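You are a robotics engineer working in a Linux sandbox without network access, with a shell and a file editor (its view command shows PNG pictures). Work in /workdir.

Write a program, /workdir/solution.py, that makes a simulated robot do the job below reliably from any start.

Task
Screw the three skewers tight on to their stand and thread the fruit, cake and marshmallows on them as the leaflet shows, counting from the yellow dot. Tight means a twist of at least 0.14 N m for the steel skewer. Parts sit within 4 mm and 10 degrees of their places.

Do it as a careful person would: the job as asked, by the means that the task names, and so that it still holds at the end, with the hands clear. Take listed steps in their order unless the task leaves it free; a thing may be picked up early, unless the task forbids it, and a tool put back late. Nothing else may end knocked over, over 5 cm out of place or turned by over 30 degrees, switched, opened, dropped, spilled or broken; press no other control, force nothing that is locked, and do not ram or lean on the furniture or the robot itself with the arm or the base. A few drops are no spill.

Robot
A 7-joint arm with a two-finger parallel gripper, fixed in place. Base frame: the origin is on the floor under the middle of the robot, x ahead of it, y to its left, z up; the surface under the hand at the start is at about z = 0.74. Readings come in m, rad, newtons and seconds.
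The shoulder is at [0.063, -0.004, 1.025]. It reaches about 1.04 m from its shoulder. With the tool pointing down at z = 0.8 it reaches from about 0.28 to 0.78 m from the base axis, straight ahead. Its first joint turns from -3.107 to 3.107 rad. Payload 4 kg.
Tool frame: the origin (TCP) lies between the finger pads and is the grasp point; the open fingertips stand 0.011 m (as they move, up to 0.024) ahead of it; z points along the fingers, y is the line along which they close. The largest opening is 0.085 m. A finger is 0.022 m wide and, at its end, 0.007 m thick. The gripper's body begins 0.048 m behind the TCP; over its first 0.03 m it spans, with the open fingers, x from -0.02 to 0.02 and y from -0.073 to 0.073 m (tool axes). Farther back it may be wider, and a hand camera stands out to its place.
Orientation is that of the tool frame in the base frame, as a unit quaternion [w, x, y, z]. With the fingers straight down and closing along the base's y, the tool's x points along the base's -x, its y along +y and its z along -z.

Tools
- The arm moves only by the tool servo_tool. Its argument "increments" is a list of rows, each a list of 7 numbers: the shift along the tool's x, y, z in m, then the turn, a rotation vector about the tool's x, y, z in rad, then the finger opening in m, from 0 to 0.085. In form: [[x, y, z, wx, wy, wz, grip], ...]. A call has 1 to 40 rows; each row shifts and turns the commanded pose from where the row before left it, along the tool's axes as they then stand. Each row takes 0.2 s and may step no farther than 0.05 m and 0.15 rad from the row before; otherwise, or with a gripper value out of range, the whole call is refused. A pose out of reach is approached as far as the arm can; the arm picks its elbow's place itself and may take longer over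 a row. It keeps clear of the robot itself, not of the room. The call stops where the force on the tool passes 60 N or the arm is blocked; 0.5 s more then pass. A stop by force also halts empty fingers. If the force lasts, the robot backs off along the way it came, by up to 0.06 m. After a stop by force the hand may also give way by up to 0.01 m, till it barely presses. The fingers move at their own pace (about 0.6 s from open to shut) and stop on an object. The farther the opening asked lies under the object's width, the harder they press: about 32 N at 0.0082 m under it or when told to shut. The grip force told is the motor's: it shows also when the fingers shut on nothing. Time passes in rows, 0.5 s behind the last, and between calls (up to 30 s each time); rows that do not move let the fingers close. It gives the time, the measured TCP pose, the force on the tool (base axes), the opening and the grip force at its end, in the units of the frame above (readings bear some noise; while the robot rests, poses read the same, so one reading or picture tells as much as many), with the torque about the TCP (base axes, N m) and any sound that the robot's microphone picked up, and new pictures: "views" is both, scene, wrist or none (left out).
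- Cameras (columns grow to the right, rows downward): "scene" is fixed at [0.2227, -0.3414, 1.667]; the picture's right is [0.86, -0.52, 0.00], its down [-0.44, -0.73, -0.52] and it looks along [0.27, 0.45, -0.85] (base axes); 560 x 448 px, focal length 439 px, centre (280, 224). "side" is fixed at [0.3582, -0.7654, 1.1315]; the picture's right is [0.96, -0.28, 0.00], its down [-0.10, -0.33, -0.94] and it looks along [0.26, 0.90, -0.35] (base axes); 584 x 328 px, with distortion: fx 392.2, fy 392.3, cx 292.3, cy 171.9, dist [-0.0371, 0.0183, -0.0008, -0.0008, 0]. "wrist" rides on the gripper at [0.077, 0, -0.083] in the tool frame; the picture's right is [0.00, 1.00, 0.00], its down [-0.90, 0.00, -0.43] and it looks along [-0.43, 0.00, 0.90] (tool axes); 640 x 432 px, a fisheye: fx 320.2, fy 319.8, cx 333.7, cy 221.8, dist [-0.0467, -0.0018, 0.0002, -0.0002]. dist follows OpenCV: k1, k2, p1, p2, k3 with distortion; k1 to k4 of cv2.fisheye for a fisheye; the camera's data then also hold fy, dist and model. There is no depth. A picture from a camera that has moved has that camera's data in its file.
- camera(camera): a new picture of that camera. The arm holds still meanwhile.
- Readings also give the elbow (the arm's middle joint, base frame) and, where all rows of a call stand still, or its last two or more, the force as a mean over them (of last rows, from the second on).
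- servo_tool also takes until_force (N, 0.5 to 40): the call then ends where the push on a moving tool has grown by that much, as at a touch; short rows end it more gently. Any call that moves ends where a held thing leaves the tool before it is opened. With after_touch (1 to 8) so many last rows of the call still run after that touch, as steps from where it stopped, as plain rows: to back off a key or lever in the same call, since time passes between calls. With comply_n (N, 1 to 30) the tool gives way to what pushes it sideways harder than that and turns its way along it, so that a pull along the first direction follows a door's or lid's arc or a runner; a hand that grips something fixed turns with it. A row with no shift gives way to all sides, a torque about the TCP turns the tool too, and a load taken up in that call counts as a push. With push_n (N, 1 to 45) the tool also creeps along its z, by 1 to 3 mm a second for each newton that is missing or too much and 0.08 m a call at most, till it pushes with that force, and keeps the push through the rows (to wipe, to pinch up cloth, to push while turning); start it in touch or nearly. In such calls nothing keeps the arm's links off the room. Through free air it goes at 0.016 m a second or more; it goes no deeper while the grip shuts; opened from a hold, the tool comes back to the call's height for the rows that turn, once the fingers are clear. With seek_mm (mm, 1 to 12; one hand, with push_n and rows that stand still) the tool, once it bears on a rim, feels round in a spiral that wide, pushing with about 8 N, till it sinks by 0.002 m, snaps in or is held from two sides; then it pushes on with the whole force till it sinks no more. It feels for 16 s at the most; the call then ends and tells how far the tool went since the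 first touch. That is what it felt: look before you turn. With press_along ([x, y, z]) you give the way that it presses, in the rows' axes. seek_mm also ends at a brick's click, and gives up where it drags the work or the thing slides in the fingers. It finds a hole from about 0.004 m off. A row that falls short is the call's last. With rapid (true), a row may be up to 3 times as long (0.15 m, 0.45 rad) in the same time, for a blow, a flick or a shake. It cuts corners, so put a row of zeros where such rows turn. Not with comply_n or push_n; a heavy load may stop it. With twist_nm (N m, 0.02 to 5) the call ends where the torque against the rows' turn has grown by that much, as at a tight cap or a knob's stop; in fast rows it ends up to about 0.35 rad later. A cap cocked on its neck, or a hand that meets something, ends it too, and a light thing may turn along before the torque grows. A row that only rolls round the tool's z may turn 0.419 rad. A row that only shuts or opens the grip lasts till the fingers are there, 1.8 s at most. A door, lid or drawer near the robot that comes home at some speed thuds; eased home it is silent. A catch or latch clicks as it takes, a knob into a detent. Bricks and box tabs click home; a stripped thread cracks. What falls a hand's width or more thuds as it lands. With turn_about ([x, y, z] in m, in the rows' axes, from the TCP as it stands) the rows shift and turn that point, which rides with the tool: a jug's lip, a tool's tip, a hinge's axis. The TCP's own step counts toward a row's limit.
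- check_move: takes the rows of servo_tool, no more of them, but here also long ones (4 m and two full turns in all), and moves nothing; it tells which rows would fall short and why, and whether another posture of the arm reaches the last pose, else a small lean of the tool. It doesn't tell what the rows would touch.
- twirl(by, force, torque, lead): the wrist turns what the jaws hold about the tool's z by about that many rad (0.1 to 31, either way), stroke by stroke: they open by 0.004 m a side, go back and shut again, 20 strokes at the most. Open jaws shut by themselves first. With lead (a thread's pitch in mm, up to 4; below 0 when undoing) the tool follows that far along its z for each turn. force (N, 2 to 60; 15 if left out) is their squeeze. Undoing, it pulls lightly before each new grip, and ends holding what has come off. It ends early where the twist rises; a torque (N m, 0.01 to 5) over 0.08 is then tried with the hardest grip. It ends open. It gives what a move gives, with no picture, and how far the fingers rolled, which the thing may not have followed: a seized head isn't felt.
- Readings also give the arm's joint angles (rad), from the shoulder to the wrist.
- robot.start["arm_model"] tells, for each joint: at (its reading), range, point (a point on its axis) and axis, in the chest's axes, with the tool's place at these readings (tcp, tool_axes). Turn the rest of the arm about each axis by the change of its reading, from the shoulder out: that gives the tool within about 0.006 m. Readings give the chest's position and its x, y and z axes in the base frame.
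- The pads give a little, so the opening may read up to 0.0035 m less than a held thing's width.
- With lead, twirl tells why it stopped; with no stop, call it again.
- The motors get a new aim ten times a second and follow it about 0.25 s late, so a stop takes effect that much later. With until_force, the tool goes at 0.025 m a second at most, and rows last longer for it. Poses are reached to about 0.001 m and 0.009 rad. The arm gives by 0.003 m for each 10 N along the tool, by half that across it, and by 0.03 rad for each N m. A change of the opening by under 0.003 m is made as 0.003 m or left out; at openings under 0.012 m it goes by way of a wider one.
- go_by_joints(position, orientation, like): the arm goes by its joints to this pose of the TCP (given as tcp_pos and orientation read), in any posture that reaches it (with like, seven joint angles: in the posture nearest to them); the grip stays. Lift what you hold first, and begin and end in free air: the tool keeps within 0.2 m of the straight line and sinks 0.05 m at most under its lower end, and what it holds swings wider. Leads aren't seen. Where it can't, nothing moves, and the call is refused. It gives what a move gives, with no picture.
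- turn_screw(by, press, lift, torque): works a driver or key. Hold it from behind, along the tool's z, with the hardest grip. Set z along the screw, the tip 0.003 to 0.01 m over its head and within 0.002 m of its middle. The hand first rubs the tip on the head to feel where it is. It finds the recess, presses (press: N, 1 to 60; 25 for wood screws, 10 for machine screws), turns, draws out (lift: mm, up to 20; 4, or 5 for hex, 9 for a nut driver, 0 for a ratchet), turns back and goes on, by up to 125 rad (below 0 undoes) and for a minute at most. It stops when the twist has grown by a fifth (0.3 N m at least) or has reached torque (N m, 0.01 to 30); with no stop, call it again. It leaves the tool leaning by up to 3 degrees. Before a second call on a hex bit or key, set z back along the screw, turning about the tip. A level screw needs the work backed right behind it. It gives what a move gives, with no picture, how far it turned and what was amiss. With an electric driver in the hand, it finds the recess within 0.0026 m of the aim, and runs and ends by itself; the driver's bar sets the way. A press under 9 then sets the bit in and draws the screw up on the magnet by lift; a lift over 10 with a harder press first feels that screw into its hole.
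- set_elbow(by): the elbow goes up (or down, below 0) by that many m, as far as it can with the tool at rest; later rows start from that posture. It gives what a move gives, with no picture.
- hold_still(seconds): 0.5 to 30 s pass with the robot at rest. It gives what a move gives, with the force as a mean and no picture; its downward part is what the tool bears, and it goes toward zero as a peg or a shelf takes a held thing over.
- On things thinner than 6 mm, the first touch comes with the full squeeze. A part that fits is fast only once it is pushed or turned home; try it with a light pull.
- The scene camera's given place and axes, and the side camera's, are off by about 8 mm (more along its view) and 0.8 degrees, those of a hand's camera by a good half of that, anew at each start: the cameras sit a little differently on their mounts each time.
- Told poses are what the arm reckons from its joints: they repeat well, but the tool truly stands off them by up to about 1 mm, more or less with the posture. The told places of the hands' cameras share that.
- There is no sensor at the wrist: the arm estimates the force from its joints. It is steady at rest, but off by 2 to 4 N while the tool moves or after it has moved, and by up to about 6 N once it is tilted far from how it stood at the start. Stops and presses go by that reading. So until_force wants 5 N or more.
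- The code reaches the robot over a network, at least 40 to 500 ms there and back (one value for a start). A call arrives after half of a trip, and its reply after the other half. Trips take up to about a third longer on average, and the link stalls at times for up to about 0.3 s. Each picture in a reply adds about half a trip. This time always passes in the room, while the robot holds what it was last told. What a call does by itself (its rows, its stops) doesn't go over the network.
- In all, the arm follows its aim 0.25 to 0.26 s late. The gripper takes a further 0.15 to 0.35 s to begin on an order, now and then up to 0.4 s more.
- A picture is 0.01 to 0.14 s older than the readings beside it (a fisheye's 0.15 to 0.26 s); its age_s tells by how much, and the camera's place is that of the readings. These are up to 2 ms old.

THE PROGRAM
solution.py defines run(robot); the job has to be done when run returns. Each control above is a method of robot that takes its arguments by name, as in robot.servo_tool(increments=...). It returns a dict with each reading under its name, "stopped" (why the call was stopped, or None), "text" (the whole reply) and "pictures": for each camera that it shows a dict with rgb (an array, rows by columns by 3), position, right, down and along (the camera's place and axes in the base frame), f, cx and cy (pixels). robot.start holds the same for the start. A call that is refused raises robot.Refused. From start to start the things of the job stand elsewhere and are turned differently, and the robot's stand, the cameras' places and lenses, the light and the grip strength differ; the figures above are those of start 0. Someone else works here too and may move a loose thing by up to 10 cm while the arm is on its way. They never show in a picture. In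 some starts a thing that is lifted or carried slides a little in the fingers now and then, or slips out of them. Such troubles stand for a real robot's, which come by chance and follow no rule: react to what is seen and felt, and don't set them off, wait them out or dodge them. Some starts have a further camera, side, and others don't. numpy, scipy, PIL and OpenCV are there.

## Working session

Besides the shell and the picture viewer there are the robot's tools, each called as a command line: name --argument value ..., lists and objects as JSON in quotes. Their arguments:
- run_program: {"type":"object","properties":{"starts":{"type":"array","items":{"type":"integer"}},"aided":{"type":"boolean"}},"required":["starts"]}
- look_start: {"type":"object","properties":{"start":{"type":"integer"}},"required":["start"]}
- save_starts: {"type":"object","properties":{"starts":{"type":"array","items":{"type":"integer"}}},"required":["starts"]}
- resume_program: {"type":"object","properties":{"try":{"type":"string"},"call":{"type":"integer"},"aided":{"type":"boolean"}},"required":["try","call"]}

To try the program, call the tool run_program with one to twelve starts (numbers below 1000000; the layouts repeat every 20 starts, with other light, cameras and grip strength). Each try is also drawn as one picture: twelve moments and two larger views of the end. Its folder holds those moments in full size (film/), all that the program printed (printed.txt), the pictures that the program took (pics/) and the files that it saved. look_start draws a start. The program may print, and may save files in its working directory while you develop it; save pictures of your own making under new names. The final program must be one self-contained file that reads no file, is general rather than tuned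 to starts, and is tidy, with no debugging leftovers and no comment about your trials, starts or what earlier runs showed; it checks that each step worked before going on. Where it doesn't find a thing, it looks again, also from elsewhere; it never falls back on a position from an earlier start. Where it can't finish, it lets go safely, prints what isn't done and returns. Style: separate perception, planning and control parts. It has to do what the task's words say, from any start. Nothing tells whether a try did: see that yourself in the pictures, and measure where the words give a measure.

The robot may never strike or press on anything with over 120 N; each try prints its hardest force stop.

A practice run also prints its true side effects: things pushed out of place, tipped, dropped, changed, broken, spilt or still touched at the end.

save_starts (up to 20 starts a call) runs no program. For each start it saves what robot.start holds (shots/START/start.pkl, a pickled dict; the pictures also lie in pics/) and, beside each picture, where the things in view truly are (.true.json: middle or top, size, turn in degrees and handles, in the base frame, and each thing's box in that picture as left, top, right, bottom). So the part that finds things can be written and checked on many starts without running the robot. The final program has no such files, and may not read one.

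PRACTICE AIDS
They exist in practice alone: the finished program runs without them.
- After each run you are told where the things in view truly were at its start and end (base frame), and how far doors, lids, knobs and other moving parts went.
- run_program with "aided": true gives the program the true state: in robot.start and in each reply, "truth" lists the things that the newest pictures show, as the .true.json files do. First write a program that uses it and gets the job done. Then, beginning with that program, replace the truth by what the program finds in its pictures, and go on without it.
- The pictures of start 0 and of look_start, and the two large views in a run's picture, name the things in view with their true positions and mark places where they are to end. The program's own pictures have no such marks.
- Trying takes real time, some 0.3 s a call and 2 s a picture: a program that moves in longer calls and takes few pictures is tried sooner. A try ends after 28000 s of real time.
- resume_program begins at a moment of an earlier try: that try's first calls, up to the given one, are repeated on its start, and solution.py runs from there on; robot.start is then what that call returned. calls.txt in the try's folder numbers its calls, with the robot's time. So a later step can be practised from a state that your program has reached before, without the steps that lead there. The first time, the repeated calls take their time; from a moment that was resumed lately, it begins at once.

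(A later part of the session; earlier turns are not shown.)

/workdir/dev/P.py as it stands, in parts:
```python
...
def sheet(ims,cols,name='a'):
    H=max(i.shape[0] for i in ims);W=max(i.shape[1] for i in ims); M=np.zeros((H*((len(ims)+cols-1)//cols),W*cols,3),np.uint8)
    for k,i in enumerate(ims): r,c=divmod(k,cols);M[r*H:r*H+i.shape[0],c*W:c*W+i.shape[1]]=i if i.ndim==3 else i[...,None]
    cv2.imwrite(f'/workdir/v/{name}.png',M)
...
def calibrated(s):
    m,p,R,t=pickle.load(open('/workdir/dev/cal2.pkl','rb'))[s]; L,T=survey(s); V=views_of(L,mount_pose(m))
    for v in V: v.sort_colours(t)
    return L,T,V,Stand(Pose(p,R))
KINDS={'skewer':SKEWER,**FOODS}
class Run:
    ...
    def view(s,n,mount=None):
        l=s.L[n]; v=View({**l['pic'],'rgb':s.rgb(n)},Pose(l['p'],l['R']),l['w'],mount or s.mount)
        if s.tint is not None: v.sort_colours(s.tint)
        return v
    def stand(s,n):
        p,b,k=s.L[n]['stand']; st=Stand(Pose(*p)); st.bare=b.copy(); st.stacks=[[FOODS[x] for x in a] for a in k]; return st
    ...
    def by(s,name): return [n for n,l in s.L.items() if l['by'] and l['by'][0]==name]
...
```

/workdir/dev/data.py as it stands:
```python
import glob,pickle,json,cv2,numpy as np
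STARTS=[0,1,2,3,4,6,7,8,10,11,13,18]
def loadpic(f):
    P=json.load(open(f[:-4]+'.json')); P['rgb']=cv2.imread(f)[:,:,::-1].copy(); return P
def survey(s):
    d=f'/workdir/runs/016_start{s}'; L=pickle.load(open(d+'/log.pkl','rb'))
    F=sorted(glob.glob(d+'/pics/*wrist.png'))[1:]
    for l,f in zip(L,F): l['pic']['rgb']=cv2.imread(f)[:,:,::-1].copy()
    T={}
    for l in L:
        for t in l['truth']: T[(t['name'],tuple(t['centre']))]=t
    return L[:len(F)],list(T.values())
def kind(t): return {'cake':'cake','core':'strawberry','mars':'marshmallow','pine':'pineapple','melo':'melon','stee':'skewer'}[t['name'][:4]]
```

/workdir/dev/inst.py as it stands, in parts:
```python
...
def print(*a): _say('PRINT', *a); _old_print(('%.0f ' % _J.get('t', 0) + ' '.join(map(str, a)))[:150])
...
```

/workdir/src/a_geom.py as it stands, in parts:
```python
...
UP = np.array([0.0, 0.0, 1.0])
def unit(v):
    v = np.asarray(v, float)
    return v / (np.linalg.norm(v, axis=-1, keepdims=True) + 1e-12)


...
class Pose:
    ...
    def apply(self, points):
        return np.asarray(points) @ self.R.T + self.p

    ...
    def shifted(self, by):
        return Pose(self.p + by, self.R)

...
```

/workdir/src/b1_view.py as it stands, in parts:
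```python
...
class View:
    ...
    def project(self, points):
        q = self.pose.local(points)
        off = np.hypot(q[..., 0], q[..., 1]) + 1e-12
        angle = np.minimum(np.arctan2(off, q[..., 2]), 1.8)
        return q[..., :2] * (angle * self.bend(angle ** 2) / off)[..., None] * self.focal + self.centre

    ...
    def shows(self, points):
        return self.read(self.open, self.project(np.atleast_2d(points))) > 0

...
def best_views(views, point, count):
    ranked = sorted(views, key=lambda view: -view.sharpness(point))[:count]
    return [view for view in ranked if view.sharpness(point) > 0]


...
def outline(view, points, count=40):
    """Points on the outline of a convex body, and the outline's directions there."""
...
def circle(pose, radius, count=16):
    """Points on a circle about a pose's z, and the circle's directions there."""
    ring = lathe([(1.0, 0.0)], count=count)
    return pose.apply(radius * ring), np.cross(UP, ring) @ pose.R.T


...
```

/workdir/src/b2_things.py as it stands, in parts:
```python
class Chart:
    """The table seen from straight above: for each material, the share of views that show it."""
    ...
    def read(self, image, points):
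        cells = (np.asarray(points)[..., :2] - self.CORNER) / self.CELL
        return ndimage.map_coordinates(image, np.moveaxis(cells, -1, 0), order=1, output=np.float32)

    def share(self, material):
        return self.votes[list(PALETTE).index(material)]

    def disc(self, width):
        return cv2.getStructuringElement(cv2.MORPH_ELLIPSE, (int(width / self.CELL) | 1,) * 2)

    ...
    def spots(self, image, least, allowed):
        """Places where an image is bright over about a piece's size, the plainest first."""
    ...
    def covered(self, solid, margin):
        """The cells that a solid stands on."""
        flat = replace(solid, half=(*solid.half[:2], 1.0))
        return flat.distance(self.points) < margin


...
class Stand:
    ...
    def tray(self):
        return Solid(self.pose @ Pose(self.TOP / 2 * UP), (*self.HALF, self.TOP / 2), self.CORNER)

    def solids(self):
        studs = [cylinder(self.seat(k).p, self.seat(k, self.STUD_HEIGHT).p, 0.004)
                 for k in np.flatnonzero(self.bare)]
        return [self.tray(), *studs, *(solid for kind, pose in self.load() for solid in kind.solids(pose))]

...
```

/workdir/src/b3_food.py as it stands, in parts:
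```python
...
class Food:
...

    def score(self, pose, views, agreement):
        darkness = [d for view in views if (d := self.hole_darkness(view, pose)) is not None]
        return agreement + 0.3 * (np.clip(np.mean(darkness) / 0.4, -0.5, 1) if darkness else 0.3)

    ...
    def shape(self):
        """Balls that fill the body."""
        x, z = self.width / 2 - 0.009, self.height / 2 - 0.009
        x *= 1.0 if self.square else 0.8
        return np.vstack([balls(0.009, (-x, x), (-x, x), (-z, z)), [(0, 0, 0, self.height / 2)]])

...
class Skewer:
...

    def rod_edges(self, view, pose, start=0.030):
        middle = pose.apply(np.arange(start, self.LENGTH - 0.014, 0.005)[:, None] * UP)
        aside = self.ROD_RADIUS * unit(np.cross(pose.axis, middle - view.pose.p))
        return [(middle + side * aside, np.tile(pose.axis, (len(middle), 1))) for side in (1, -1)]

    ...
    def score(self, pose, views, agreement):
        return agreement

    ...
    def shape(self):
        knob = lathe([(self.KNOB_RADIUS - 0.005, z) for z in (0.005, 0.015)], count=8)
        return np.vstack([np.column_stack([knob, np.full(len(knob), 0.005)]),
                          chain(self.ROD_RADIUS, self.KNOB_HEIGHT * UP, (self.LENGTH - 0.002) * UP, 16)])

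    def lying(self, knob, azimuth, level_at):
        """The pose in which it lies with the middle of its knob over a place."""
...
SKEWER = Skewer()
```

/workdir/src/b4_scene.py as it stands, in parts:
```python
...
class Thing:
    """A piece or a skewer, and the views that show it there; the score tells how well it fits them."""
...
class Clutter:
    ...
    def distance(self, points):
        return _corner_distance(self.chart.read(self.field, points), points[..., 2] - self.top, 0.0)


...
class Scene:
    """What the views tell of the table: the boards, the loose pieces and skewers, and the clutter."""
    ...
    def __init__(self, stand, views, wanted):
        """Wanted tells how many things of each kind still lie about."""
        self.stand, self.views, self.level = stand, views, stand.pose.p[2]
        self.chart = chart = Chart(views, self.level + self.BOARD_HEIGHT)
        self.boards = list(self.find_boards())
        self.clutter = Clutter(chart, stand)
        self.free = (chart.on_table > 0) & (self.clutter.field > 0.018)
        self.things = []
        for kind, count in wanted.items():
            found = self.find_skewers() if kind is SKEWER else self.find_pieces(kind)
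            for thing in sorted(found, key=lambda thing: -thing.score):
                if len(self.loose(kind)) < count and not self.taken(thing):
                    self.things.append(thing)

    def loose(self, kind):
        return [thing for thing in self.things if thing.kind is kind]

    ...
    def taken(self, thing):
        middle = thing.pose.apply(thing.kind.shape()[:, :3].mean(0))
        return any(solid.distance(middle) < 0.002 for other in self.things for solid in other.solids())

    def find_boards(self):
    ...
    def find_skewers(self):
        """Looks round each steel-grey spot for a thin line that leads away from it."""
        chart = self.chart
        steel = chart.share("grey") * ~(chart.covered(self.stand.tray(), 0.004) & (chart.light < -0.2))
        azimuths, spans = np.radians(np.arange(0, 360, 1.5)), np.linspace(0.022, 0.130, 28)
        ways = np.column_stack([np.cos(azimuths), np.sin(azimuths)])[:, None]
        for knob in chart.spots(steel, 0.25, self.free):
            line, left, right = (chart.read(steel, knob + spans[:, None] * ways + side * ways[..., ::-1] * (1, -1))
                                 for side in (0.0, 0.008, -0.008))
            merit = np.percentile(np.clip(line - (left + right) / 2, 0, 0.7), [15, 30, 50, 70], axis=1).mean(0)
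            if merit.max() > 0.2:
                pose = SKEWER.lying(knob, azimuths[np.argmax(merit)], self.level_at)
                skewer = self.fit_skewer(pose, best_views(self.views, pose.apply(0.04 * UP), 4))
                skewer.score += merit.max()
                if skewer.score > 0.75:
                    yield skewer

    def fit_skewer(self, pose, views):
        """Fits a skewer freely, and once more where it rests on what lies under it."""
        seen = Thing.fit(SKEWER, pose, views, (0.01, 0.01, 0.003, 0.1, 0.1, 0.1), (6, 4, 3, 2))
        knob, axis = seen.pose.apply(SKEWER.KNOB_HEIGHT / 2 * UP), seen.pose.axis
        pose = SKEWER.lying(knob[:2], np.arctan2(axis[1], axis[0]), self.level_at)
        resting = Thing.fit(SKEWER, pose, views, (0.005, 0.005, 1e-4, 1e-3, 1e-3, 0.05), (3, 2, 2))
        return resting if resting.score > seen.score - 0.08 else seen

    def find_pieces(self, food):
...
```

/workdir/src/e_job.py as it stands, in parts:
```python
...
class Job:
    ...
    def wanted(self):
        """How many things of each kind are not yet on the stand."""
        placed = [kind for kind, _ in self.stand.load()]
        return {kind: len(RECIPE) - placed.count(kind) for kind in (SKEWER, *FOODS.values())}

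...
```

View /workdir/v/a.png

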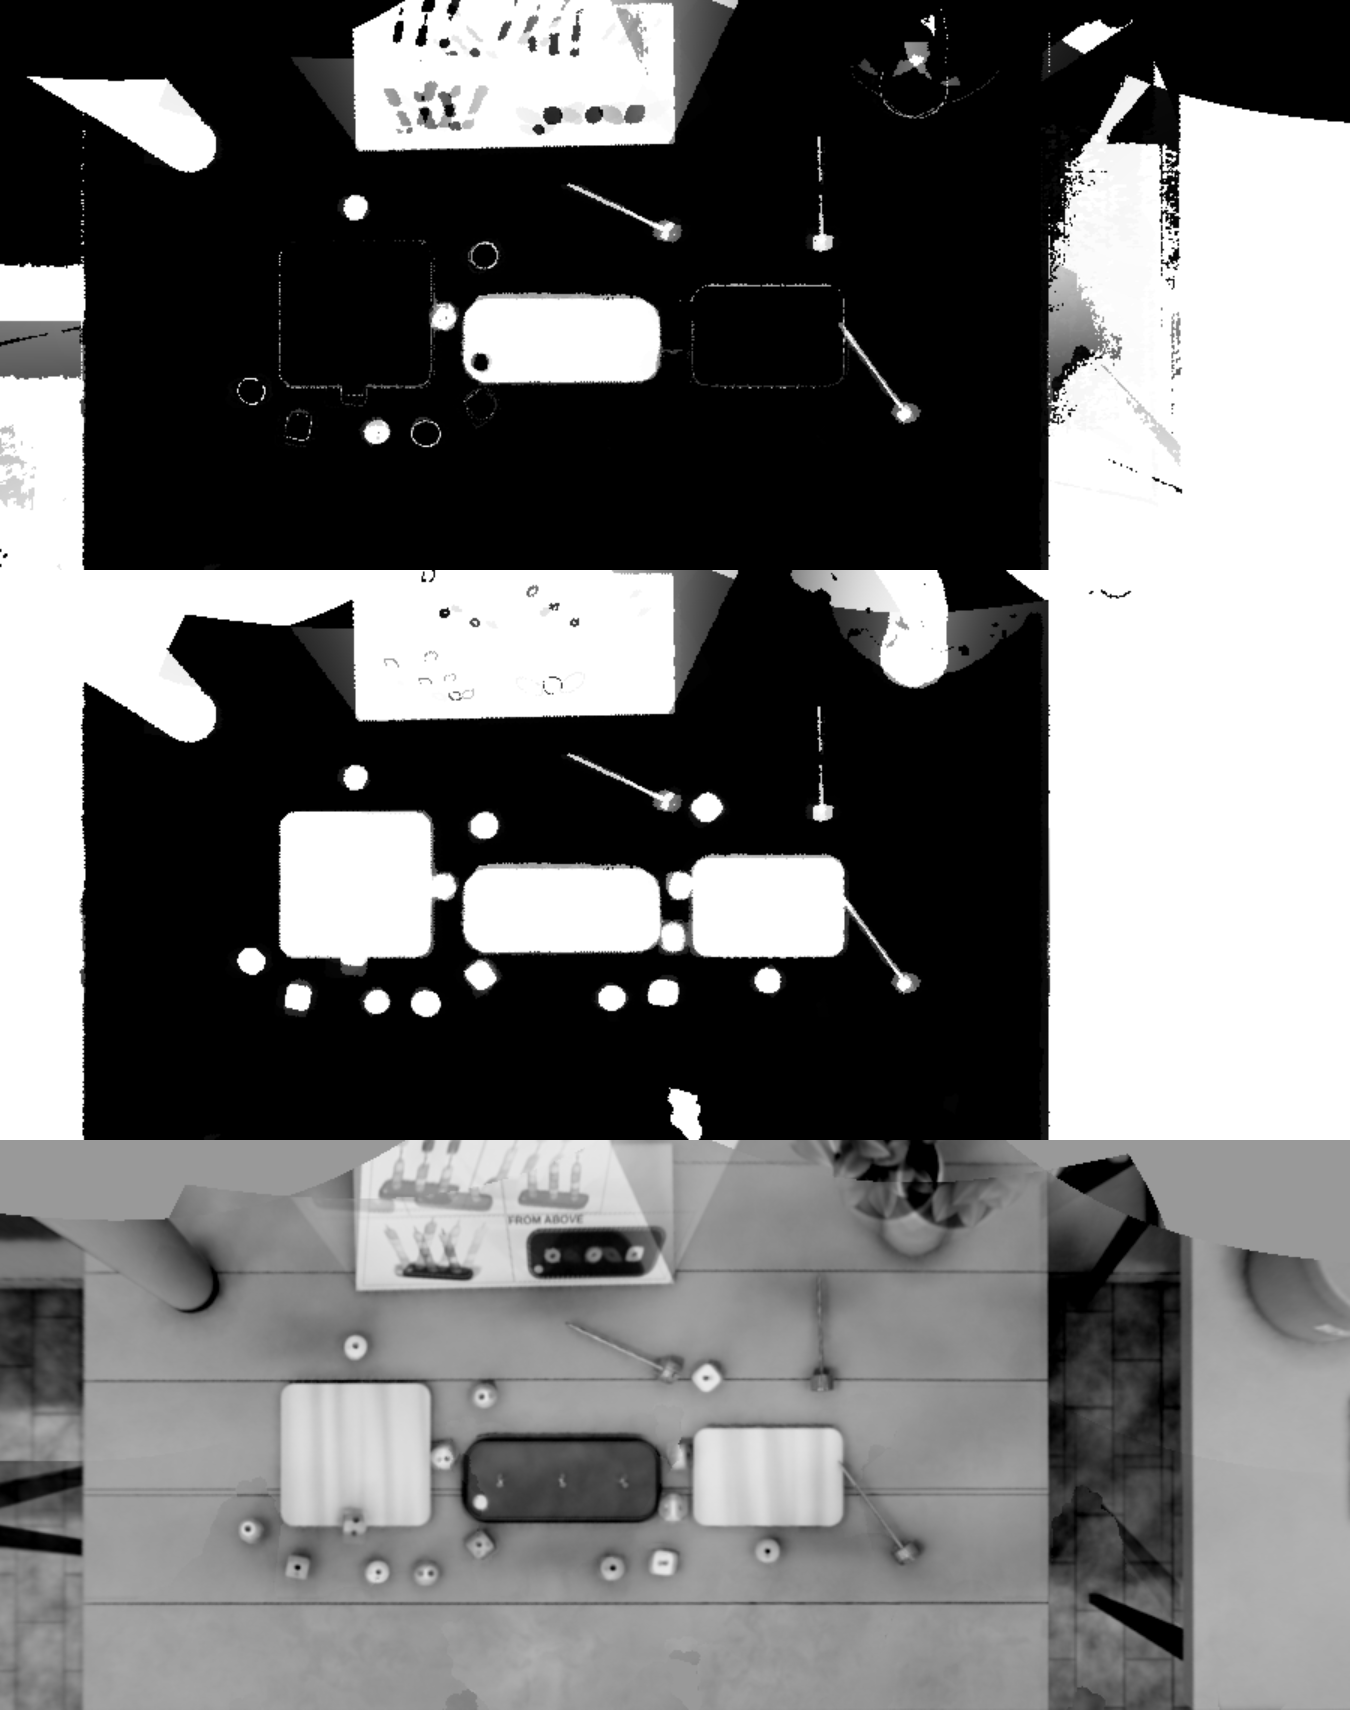

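```bash
cd /workdir
cat > dev/t24.py <<'EOF'
exec(open('/workdir/dev/P.py').read())
def cands(self):
    chart = self.chart
    steel = chart.share("grey") * ~(chart.covered(self.stand.tray(), 0.004) & (chart.light < -0.2))
    azimuths, spans = np.radians(np.arange(0, 360, 1.5)), np.linspace(0.022, 0.130, 28)
    ways = np.column_stack([np.cos(azimuths), np.sin(azimuths)])[:, None]
    out=[]
    for knob in chart.spots(steel, 0.15, self.free):
        line, left, right = (chart.read(steel, knob + spans[:, None] * ways + side * ways[..., ::-1] * (1, -1)) for side in (0.0, 0.008, -0.008))
        merit = np.percentile(np.clip(line - (left + right) / 2, 0, 0.7), [15, 30, 50, 70], axis=1).mean(0)
        if merit.max() > 0.08:
            pose = SKEWER.lying(knob, azimuths[np.argmax(merit)], self.level_at); vs=best_views(self.views, pose.apply(0.04 * UP), 4)
            sk = self.fit_skewer(pose, vs)
            out.append('m%.2f a%.2f s%.2f l%.1f'%(merit.max(),sk.score,sk.share(vs),chart.read(chart.light,knob[None])[0]))
    return out
r=Run('017'); ov=r.by('overview')
for k in range(0,len(ov)-7,8):
    sc=Scene(r.stand(46),[r.view(n) for n in ov[k:k+8]],{}); print('017',k,cands(sc))
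for s in STARTS:
    L,T,V,st=calibrated(s); print(s,cands(Scene(st,V[:8],{})))
EOF
python3 dev/t24.py
```

```text
017 0 ['m0.43 a0.32 s0.53 l-0.2', 'm0.10 a0.30 s0.54 l0.4', 'm0.70 a0.55 s1.00 l0.1', 'm0.70 a0.50 s0.89 l0.1', 'm0.66 a0.39 s1.00 l-0.1', 'm0.48 a0.28 s1.00 l-0.2', 'm0.68 a0.31 s0.96 l-0.0', 'm0.28 a0.29 s1.00 l-0.1', 'm0.28 a0.21 s0.88 l0.0', 'm0.49 a0.30 s0.98 l-0.1']
017 8 ['m0.37 a0.34 s0.60 l-0.3', 'm0.10 a0.28 s0.54 l0.4', 'm0.70 a0.46 s0.85 l-0.0', 'm0.23 a0.15 s1.00 l-0.5', 'm0.55 a0.23 s0.83 l0.1', 'm0.32 a0.20 s0.77 l-0.0', 'm0.35 a0.13 s0.54 l-0.1', 'm0.38 a0.21 s1.00 l-0.3']
017 16 ['m0.61 a0.35 s0.62 l-0.3', 'm0.11 a0.34 s0.61 l0.5', 'm0.70 a0.46 s0.85 l-0.1', 'm0.36 a0.21 snan l-0.1', 'm0.49 a0.28 s1.00 l-0.4', 'm0.50 a0.29 s1.00 l-0.3', 'm0.36 a0.21 s0.79 l0.0', 'm0.70 a0.29 s0.83 l-0.0', 'm0.40 a0.29 s1.00 l-0.1']
017 24 ['m0.67 a0.40 s0.66 l-0.2', 'm0.46 a0.20 s0.58 l-0.2', 'm0.21 a0.30 s0.53 l0.2', 'm0.61 a0.16 s0.25 l0.0', 'm0.38 a0.20 s0.65 l-0.5', 'm0.39 a0.15 s0.50 l0.0', 'm0.48 a0.27 s0.58 l-0.3', 'm0.70 a0.16 s0.33 l-0.4', 'm0.38 a0.16 s0.50 l0.1', 'm0.60 a0.08 s0.25 l-0.1']
017 32 ['m0.46 a0.35 s0.51 l-0.2', 'm0.10 a0.28 s0.54 l0.5', 'm0.36 a0.49 s0.96 l-0.3', 'm0.41 a0.23 s1.00 l-0.1', 'm0.39 a0.31 s1.00 l-0.3', 'm0.42 a0.25 s0.96 l0.0', 'm0.45 a0.25 s1.00 l-0.4', 'm0.32 a0.12 s0.71 l0.4', 'm0.32 a0.21 s0.81 l-0.1', 'm0.27 a0.23 s0.72 l-0.2']
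0 ['m0.68 a0.53 s1.00 l0.2', 'm0.16 a0.34 s0.59 l0.5', 'm0.47 a0.38 s0.74 l-0.2', 'm0.70 a0.50 s0.90 l0.1', 'm0.68 a0.46 s0.99 l-0.0', 'm0.36 a0.30 s0.96 l-0.4', 'm0.50 a0.24 s1.00 l-0.1', 'm0.49 a0.29 s0.86 l-0.1', 'm0.22 a0.18 s0.74 l0.1']
1 ['m0.70 a0.62 s1.00 l0.4', 'm0.70 a0.55 s1.00 l0.5', 'm0.64 a0.61 s0.99 l0.2', 'm0.19 a0.22 s1.00 l-0.6', 'm0.27 a0.22 s1.00 l-0.3', 'm0.38 a0.34 s0.84 l0.3', 'm0.35 a0.28 s0.92 l0.0', 'm0.45 a0.29 s1.00 l0.2']
2 ['m0.70 a0.62 s1.00 l0.4', 'm0.53 a0.45 s0.85 l0.0', 'm0.68 a0.63 s1.00 l0.3', 'm0.12 a0.35 s0.54 l0.6', 'm0.27 a0.23 s0.65 l0.1', 'm0.30 a0.19 s0.72 l0.0', 'm0.46 a0.27 s0.98 l0.1', 'm0.46 a0.29 s0.89 l0.1', 'm0.59 a0.35 s0.99 l0.1']
3 ['m0.70 a0.56 s1.00 l0.2', 'm0.70 a0.62 s0.98 l0.4', 'm0.69 a0.65 s0.99 l0.4', 'm0.48 a0.16 snan l-0.1', 'm0.37 a0.21 s0.90 l0.1', 'm0.53 a0.33 s0.93 l0.1', 'm0.50 a0.27 s0.97 l0.2', 'm0.34 a0.31 s0.84 l0.2', 'm0.70 a0.32 s0.94 l0.2']
4 ['m0.56 a0.46 s0.82 l0.4', 'm0.36 a0.42 s0.74 l-0.0', 'm0.70 a0.51 s0.99 l-0.0', 'm0.70 a0.53 s0.98 l0.2', 'm0.50 a0.18 s0.96 l-0.2', 'm0.70 a0.32 s1.00 l0.2', 'm0.50 a0.23 s1.00 l-0.5', 'm0.52 a0.19 s0.75 l0.1', 'm0.52 a0.24 s0.94 l0.2', 'm0.31 a0.15 s0.73 l0.2']
6 ['m0.58 a0.48 s0.89 l0.3', 'm0.45 a0.39 s0.89 l0.1', 'm0.70 a0.63 s0.98 l0.2', 'm0.17 a0.08 s0.50 l0.2', 'm0.70 a0.38 s0.94 l0.1', 'm0.24 a0.22 s0.87 l0.1', 'm0.46 a0.30 s0.96 l-0.1', 'm0.38 a0.24 s0.79 l-0.1']
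7 ['m0.10 a0.35 s0.58 l0.5', 'm0.70 a0.61 s1.00 l0.0', 'm0.70 a0.53 s0.96 l0.2', 'm0.69 a0.67 s1.00 l-0.6', 'm0.48 a0.13 s1.00 l-0.2', 'm0.20 a0.09 s0.50 l0.2', 'm0.35 a0.21 s0.69 l0.2', 'm0.70 a0.33 s1.00 l0.1', 'm0.43 a0.30 s1.00 l0.2', 'm0.70 a0.37 s0.95 l-0.1']
8 ['m0.70 a0.63 s1.00 l0.2', 'm0.13 a0.17 s1.00 l-0.6', 'm0.70 a0.64 s1.00 l0.1', 'm0.70 a0.54 s1.00 l0.2', 'm0.38 a0.09 s1.00 l-0.0', 'm0.35 a0.30 s0.90 l0.1', 'm0.47 a0.25 s0.98 l0.1', 'm0.34 a0.26 s0.92 l0.0', 'm0.35 a0.28 s0.74 l0.1']
10 ['m0.70 a0.70 s1.00 l0.5', 'm0.70 a0.45 s1.00 l0.6', 'm0.43 a0.56 s1.00 l0.0', 'm0.09 a0.38 s0.21 l-0.1', 'm0.70 a0.21 s1.00 l-0.3', 'm0.11 a0.08 s0.58 l-0.5', 'm0.70 a0.38 s0.98 l0.2', 'm0.32 a0.32 s0.84 l0.1', 'm0.52 a0.22 s0.96 l0.2', 'm0.66 a0.33 s1.00 l-0.0']
11 ['m0.70 a0.64 s1.00 l0.4', 'm0.27 a0.22 s1.00 l-0.4', 'm0.23 a0.35 s0.74 l0.5', 'm0.70 a0.55 s1.00 l0.4', 'm0.69 a0.69 s1.00 l0.1', 'm0.33 a0.10 s1.00 l0.3', 'm0.39 a0.08 s1.00 l-0.6', 'm0.70 a0.57 s1.00 l0.2', 'm0.53 a0.39 s0.94 l0.3', 'm0.35 a0.31 s0.76 l0.3']
13 ['m0.70 a0.70 s1.00 l0.3', 'm0.69 a0.60 s1.00 l-0.1', 'm0.70 a0.64 s1.00 l0.2', 'm0.27 a0.20 s1.00 l-0.5', 'm0.43 a0.25 s0.90 l0.2', 'm0.11 a0.18 s1.00 l-0.4', 'm0.34 a0.37 snan l-0.7', 'm0.35 a0.35 s0.85 l0.1', 'm0.61 a0.29 s0.98 l0.1']
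18 ['m0.70 a0.66 s1.00 l0.3', 'm0.70 a0.63 s1.00 l0.1', 'm0.69 a0.58 s1.00 l-0.1', 'm0.37 a0.26 s0.90 l0.2', 'm0.49 a0.26 s0.97 l0.2', 'm0.39 a0.26 s0.93 l0.2', 'm0.35 a0.20 s0.68 l0.3', 'm0.35 a0.35 s0.85 l0.2']
```

```bash
cd /workdir; python3 - <<'EOF'
s=open('src/b3_food.py').read()
a=s.index('    def rod_edges'); b=s.index('    def score(self, pose, views, agreement):\n        return agreement\n')
s=s[:a]+'''    def rod_edges(self, view, pose):
        middle = pose.apply(np.arange(0.030, self.LENGTH - 0.014, 0.005)[:, None] * UP)
        aside = self.ROD_RADIUS * unit(np.cross(pose.axis, middle - view.pose.p))
        return [(middle + side * aside, np.tile(pose.axis, (len(middle), 1))) for side in (1, -1)]

    def contours(self, view, pose):
        return [outline(view, pose.apply(self.points[:-1])), *self.rod_edges(view, pose)], []

    def colour_share(self, view, pose):
        """How much of the rod, which mirrors its surroundings, stands out from both sides; None if it is hidden."""
        (left, _), (right, _) = self.rod_edges(view, pose)
        points = left + np.array([-1.0, 2.0, 0.0, 0.25, 0.5, 0.75, 1.0])[:, None, None] * (right - left)
        shown = view.shows(points).all(0)
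        if shown.mean() < 0.3:
            return None
        colours = view.read(view.colours, view.project(points))
        contrast = (np.abs(colours[2:, None] - colours[:2]) @ (2, 2, 1)).min(1).max(0)
        return np.mean(contrast[shown] > 0.2)

'''+s[b:]
open('src/b3_food.py','w').write(s)

s=open('src/b4_scene.py').read()
s=s.replace('''        self.things = []
        for kind, count in wanted.items():
            found = self.find_skewers() if kind is SKEWER else self.find_pieces(kind)
            for thing in sorted(found, key=lambda thing: -thing.score):
                if len(self.loose(kind)) < count and not self.taken(thing):
                    self.things.append(thing)
''','''        self.things = []
        found = [thing for kind, count in wanted.items() if count
                 for thing in (self.find_skewers() if kind is SKEWER else self.find_pieces(kind))]
        for thing in sorted(found, key=lambda thing: -thing.score):
            if len(self.loose(thing.kind)) < wanted[thing.kind] and not self.taken(thing):
                self.things.append(thing)
''')
s=s.replace('''        middle = thing.pose.apply(thing.kind.shape()[:, :3].mean(0))
        return any(solid.distance(middle) < 0.002 for other in self.things for solid in other.solids())
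''','''        middle = thing.solids()[0].pose.p
        return any(solid.distance(middle) < 0.004 for other in self.things for solid in other.solids())
''')
s=s.replace('''        chart = self.chart
        steel = chart.share("grey") * ~(chart.covered(self.stand.tray(), 0.004) & (chart.light < -0.2))
''','''        chart, tray = self.chart, self.stand.tray()
        steel = chart.share("grey") * (~chart.covered(tray, 0.008) | chart.covered(tray, -0.008) & (chart.light > -0.2))
''')
s=s.replace('chart.spots(steel, 0.25, self.free)','chart.spots(steel, 0.18, self.free)')
s=s.replace('''            if merit.max() > 0.2:
''','''            if merit.max() > 0.1:
''')
s=s.replace('''                if skewer.score > 0.75:
''','''                if skewer.score > 0.45 and skewer.share(skewer.views) > 0.5:
''')
open('src/b4_scene.py','w').write(s)
s=open('src/b2_things.py').read()
s=s.replace('''        flat = replace(solid, half=(*solid.half[:2], 1.0))
''','''        flat = replace(solid, half=(*solid.half[:2], 1.0))
''')
open('src/b2_things.py','w').write(s)
EOF
cat > dev/t24.py <<'EOF'
exec(open('/workdir/dev/P.py').read())
def show(name,sc):
    out=[]
    for t in sc.find_skewers():
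        mv=Thing(SKEWER,t.pose.shifted([0.012,0.012,0])); mv2=Thing(SKEWER,t.pose.shifted([-0.03,0.02,0]))
        ok=any(np.linalg.norm(o.pose.p-t.pose.p)<1e-6 for o in sc.things)
        out.append('%s%.2f s%.2f (%.2f %.2f)'%('*' if ok else '',t.score,t.share(t.views),mv.share(t.views),mv2.share(t.views)))
    print(name,len(sc.things),out)
W={k:3 for k in KINDS.values()}
r=Run('017'); ov=r.by('overview')
for k in range(0,len(ov)-7,8): show('017',Scene(r.stand(46),[r.view(n) for n in ov[k:k+8]],W))
for s in STARTS:
    L,T,V,st=calibrated(s); show(s,Scene(st,V[:8],W))
EOF
python3 dev/t24.py
```

```text
017 18 ['0.75 s1.00 (0.22 0.18)', '*1.25 s1.00 (0.97 0.19)', '*1.20 s1.00 (0.77 0.11)', '1.05 s0.97 (1.00 0.12)', '0.76 s1.00 (0.12 0.04)', '*0.98 s0.94 (0.83 0.11)', '0.56 s1.00 (0.08 0.06)', '0.49 s0.90 (0.75 0.15)', '0.79 s1.00 (0.17 0.07)']
017 18 ['*0.71 s1.00 (0.23 0.16)', '*1.16 s1.00 (0.74 0.10)', '*0.78 s0.93 (0.79 0.12)', '0.52 s0.90 (0.76 0.11)', '0.48 s0.58 (0.29 0.00)']
017 18 ['*0.97 s1.00 (0.24 0.15)', '*1.16 s1.00 (0.29 0.00)', '0.78 s1.00 (0.12 0.04)', '0.79 s1.00 (0.21 0.08)', '0.57 s0.68 (0.15 0.00)', '*0.99 s0.95 (0.29 0.00)', '0.69 s1.00 (0.08 0.00)']
017 18 ['*1.07 s1.00 (0.27 0.21)', '*0.66 s0.60 (0.67 0.05)', '0.58 s0.71 (0.67 0.31)', '0.55 s0.79 (0.91 0.71)', '*0.75 s0.89 (0.79 0.55)']
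017 18 ['*0.82 s1.00 (0.23 0.27)', '*0.85 s1.00 (0.68 0.10)', '0.64 s1.00 (0.15 0.04)', '*0.71 s1.00 (0.17 0.08)', '0.67 s1.00 (0.25 0.00)', '0.70 s0.51 (0.67 0.21)']
0 18 ['*1.21 s1.00 (1.00 0.21)', '*0.85 s1.00 (0.29 0.10)', '*1.20 s1.00 (0.55 0.14)', '1.13 s1.00 (1.00 0.18)', '0.65 s1.00 (0.25 0.04)', '0.74 s1.00 (0.06 0.02)', '0.78 s0.78 (0.65 0.12)']
1 18 ['*1.32 s1.00 (0.43 0.19)', '*1.25 s1.00 (1.00 0.35)', '*1.26 s1.00 (0.17 0.20)', '0.49 s1.00 (0.00 0.00)', '0.72 s0.78 (0.18 0.18)', '0.64 s0.76 (0.53 0.00)', '0.90 s0.97 (0.97 0.23)']
2 18 ['*1.32 s1.00 (0.54 0.07)', '*0.98 s1.00 (0.97 0.00)', '*1.31 s1.00 (0.28 0.00)', '0.50 s0.51 (0.07 0.23)', '0.49 s0.61 (0.08 0.00)', '0.73 s0.88 (0.65 0.00)', '0.75 s0.78 (0.18 0.08)', '0.94 s0.92 (0.35 0.02)']
3 18 ['*1.26 s1.00 (0.51 0.01)', '*1.32 s1.00 (0.18 0.04)', '*1.34 s1.00 (0.19 0.21)', '0.58 s0.74 (0.48 0.33)', '0.86 s0.81 (0.31 0.05)', '0.77 s0.99 (0.51 0.15)', '0.65 s0.70 (0.07 0.00)', '1.02 s0.93 (0.65 0.07)']
4 18 ['*1.02 s1.00 (0.83 0.02)', '0.76 s0.69 (0.39 0.44)', '*1.21 s1.00 (0.02 0.70)', '*1.23 s1.00 (0.32 0.00)', '0.68 s0.92 (0.00 0.17)', '1.02 s1.00 (0.11 nan)', '0.73 s1.00 (nan 0.15)', '0.70 s0.64 (0.33 0.33)', '0.46 s0.57 (0.53 0.23)', '0.75 s0.89 (0.23 0.61)']
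6 18 ['*1.05 s1.00 (0.82 0.04)', '0.84 s1.00 (0.78 0.02)', '*1.33 s1.00 (0.67 0.00)', '*1.08 s0.99 (0.47 0.00)', '0.45 s0.71 (0.27 0.00)', '0.77 s0.85 (0.41 0.00)', '0.62 s0.66 (0.74 0.00)']
7 18 ['*1.31 s1.00 (0.99 0.08)', '*1.23 s1.00 (0.00 0.05)', '*1.36 s1.00 (0.96 0.00)', '0.61 s1.00 (nan 0.04)', '0.56 s0.54 (0.29 0.10)', '1.03 s0.96 (0.98 0.00)', '0.74 s0.93 (0.91 0.00)', '1.07 s0.99 (0.16 0.00)']
8 18 ['*1.33 s1.00 (0.54 0.19)', '*1.34 s1.00 (0.03 0.29)', '*1.24 s1.00 (0.97 0.13)', '0.47 s0.53 (0.11 0.00)', '0.65 s0.78 (0.11 0.40)', '0.72 s0.85 (0.71 0.41)', '0.60 s0.79 (0.83 0.00)', '0.64 s0.62 (0.00 0.27)']
10 18 ['*1.40 s1.00 (0.31 0.42)', '*1.15 s1.00 (1.00 0.06)', '0.99 s0.98 (0.12 0.81)', '0.91 s1.00 (0.00 0.00)', '*1.08 s0.94 (0.19 0.90)', '0.64 s0.58 (0.71 0.00)', '0.74 s0.90 (0.71 0.04)', '0.99 s0.94 (0.71 0.35)']
11 18 ['*1.34 s1.00 (0.28 0.00)', '0.58 s0.70 (0.52 0.51)', '1.25 s1.00 (0.12 0.31)', '*1.38 s1.00 (0.51 0.02)', '*1.27 s1.00 (0.56 0.00)', '0.92 s0.94 (0.25 0.00)', '0.66 s0.88 (0.31 0.01)']
13 18 ['*1.40 s1.00 (0.24 0.88)', '*1.29 s1.00 (0.32 0.17)', '*1.34 s1.00 (0.93 0.09)', '0.47 s0.75 (0.42 0.75)', '0.69 s0.81 (0.36 0.98)', '0.70 s0.78 (0.32 0.35)', '0.90 s0.98 (0.35 1.00)']
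18 18 ['*1.36 s0.99 (0.19 0.52)', '*1.33 s1.00 (0.11 0.00)', '*1.26 s1.00 (0.39 0.00)', '0.64 s0.76 (0.28 0.21)', '0.75 s0.80 (0.68 0.00)', '0.65 s0.79 (0.33 0.00)', '0.56 s0.58 (0.36 0.00)', '0.70 s0.92 (0.17 0.59)']
```

```bash
cd /workdir; python3 - <<'EOF'
s=open('src/b4_scene.py').read()
s=s.replace('''        for knob in chart.spots(steel, 0.18, self.free):
''','''        blobs = cv2.morphologyEx(cv2.morphologyEx(steel, cv2.MORPH_CLOSE, chart.disc(0.006)),
                                 cv2.MORPH_OPEN, chart.disc(0.011))
        for knob in chart.spots(blobs, 0.15, self.free):
''')
open('src/b4_scene.py','w').write(s)
EOF
python3 dev/t24.py; python3 dev/t15.py 2>&1 | tail -14 | cut -c1-200
```

```text
017 18 ['0.75 s1.00 (0.22 0.18)', '*1.25 s1.00 (0.97 0.19)', '*1.20 s1.00 (0.77 0.11)', '*0.76 s1.00 (0.12 0.04)', '0.69 s1.00 (0.08 0.04)', '0.75 s0.96 (0.15 0.00)', '0.97 s0.97 (0.99 0.11)']
017 17 ['*0.71 s1.00 (0.23 0.16)', '*1.16 s1.00 (0.74 0.10)']
017 18 ['*0.97 s1.00 (0.24 0.15)', '*1.16 s1.00 (0.28 0.00)', '0.79 s1.00 (0.17 0.08)', '*0.79 s1.00 (0.21 0.04)', '0.69 s1.00 (0.08 0.00)']
017 18 ['*1.07 s1.00 (0.27 0.21)', '*0.66 s0.60 (0.67 0.05)', '0.58 s0.71 (0.67 0.31)', '0.55 s0.79 (0.91 0.71)', '*0.75 s0.89 (0.79 0.55)']
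017 18 ['*0.82 s1.00 (0.23 0.27)', '*0.85 s1.00 (0.68 0.10)', '0.67 s1.00 (0.08 0.00)', '0.67 s1.00 (0.25 0.00)', '*0.69 s0.96 (0.28 0.00)', '0.64 s1.00 (0.25 0.00)']
0 18 ['*1.24 s1.00 (0.99 0.19)', '*0.85 s1.00 (0.29 0.10)', '*1.20 s1.00 (0.54 0.14)', '0.65 s1.00 (0.25 0.04)', '0.66 s1.00 (0.04 0.02)']
1 18 ['*1.32 s1.00 (0.43 0.19)', '*1.25 s1.00 (1.00 0.35)', '*1.28 s1.00 (0.17 0.20)', '0.49 s1.00 (0.00 0.00)', '1.00 s0.99 (0.38 0.24)']
2 18 ['*1.32 s1.00 (0.54 0.07)', '*1.02 s1.00 (0.97 0.00)', '*1.33 s1.00 (0.28 0.00)']
3 18 ['*1.26 s1.00 (0.51 0.01)', '*1.32 s1.00 (0.18 0.04)', '*1.34 s1.00 (0.19 0.21)', '0.47 s0.96 (0.33 0.00)', '0.71 s0.99 (0.55 0.14)', '0.80 s1.00 (nan 0.08)']
4 18 ['*1.02 s1.00 (0.83 0.02)', '0.76 s0.69 (0.39 0.44)', '*1.23 s1.00 (0.32 0.00)', '*1.21 s1.00 (0.02 0.70)', '0.73 s0.92 (0.00 0.33)', '0.80 s0.90 (nan 0.10)', '0.67 s1.00 (nan nan)', '0.71 s1.00 (0.00 0.33)']
6 18 ['*1.05 s1.00 (0.82 0.04)', '*0.84 s1.00 (0.78 0.02)', '*1.33 s1.00 (0.67 0.00)']
7 18 ['0.51 s0.82 (0.12 0.18)', '*1.31 s1.00 (0.99 0.08)', '*1.23 s1.00 (0.00 0.05)', '*1.36 s1.00 (0.96 0.00)', '0.61 s1.00 (nan 0.04)', '0.48 s0.83 (0.96 0.04)']
8 18 ['*1.33 s1.00 (0.54 0.19)', '*1.33 s1.00 (0.03 0.29)', '*1.24 s1.00 (0.97 0.13)', '0.47 s0.53 (0.11 0.00)', '0.77 s0.98 (0.00 0.00)', '0.76 s0.96 (0.10 0.00)']
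10 18 ['*1.40 s1.00 (0.31 0.42)', '*1.22 s0.98 (0.15 0.81)', '*1.15 s1.00 (1.00 0.06)', '0.59 s0.79 (0.71 0.26)', '0.92 s1.00 (0.00 0.00)', '0.74 s0.90 (0.71 0.04)', '0.47 s0.67 (0.58 0.04)']
11 18 ['*1.34 s1.00 (0.28 0.00)', '*1.25 s1.00 (0.12 0.31)', '0.53 s0.70 (0.51 0.51)', '*1.38 s1.00 (0.51 0.02)']
13 18 ['*1.40 s1.00 (0.24 0.88)', '*1.29 s1.00 (0.32 0.17)', '*1.34 s1.00 (0.93 0.09)', '0.47 s0.75 (0.42 0.75)', '0.49 s0.56 (0.10 0.04)', '0.71 s0.96 (0.10 0.06)']
18 18 ['*1.34 s0.99 (0.19 0.52)', '*1.33 s1.00 (0.11 0.00)', '*1.28 s1.00 (0.39 0.00)']
start 11 t 2.4 18 boards [[136.0, 205.0], [194.0, 204.0]] skewers [1.38, 1.34, 1.25]
   pineapple [ 0.463 -0.315  0.75 ] [ 1.2 -1.7  0.1] tilt 0 0 dyaw -7 score 1.1
   pineapple [ 0.769 -0.265  0.75 ] [ 0.5 -1.   0.3] tilt 0 0 dyaw 9 score 0.98
   marshmallow [0.651 0.143 0.753] [ 0.3 -1.2  1.3] tilt 90 90 dyaw 0 score 1.04
   melon [ 0.639 -0.306  0.755] [-0.1 -0.5  0.7] tilt 90 90 dyaw 0 score 0.82
   skewer [ 0.424 -0.358  0.749] [ 0.6 -0.6 -0.5] tilt 95 95 dyaw 0 score 1.34
start 13 t 2.1 18 boards [[132.0, 202.0], [194.0, 202.0]] skewers [1.4, 1.34, 1.29]
   pineapple [ 0.607 -0.488  0.757] [-2.1  0.  -0.5] tilt 28 28 dyaw 0 score 1.13
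   skewer [ 0.757 -0.287  0.749] [-2.5 -0.4 -0.5] tilt 95 95 dyaw 0 score 1.29
start 18 t 2.0 18 boards [[134.0, 202.0], [194.0, 201.0]] skewers [1.34, 1.33, 1.28]
   cake [0.503 0.486 0.754] [-1.1 -0.8  0.1] tilt 90 90 dyaw 0 score 1.06
   marshmallow [0.683 0.626 0.753] [-1.6 -2.3  1. ] tilt 90 90 dyaw 0 score 1.08
   pineapple [ 0.512 -0.066  0.756] [-2.4 -0.1  0.4] tilt 27 31 dyaw 0 score 1.07
   skewer [0.453 0.182 0.749] [-1.1 -0.2  2.1] tilt 94 95 dyaw 0 score 1.34
```

```bash
cd /workdir; cat > dev/t25.py <<'EOF'
exec(open('/workdir/dev/P.py').read())
ims=[]
def show(name,sc):
    ch=sc.chart; im=np.dstack([np.clip((0.6+ch.light*0.6)*255,0,255)]*3); im[...,0]=np.maximum(im[...,0],ch.share('grey')*255); im=cv2.resize(im.astype(np.uint8),None,fx=1.4,fy=1.4)
    for t in sc.find_skewers():
        a,b=[tuple((((t.pose.apply(z*UP)[:2]-Chart.CORNER)/Chart.CELL)*1.4).astype(int)[::-1].tolist()) for z in (0,0.162)]
        cv2.circle(im,a,12,(0,0,255),1); cv2.line(im,(a[0]+4,a[1]+4),(b[0]+4,b[1]+4),(0,0,255),1); cv2.putText(im,'%.2f'%t.score,(a[0]+10,a[1]-10),0,0.5,(0,255,255),1)
    ims.append(im[:,130:-130])
W={k:3 for k in KINDS.values()}
r=Run('017'); ov=r.by('overview')
show('017',Scene(r.stand(46),[r.view(n) for n in ov[0:8]],W))
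for s in (1,4,10):
    L,T,V,st=calibrated(s); show(s,Scene(st,V[:8],W))
sheet(ims,2)
EOF
python3 dev/t25.py
```

```text
(no output)
```

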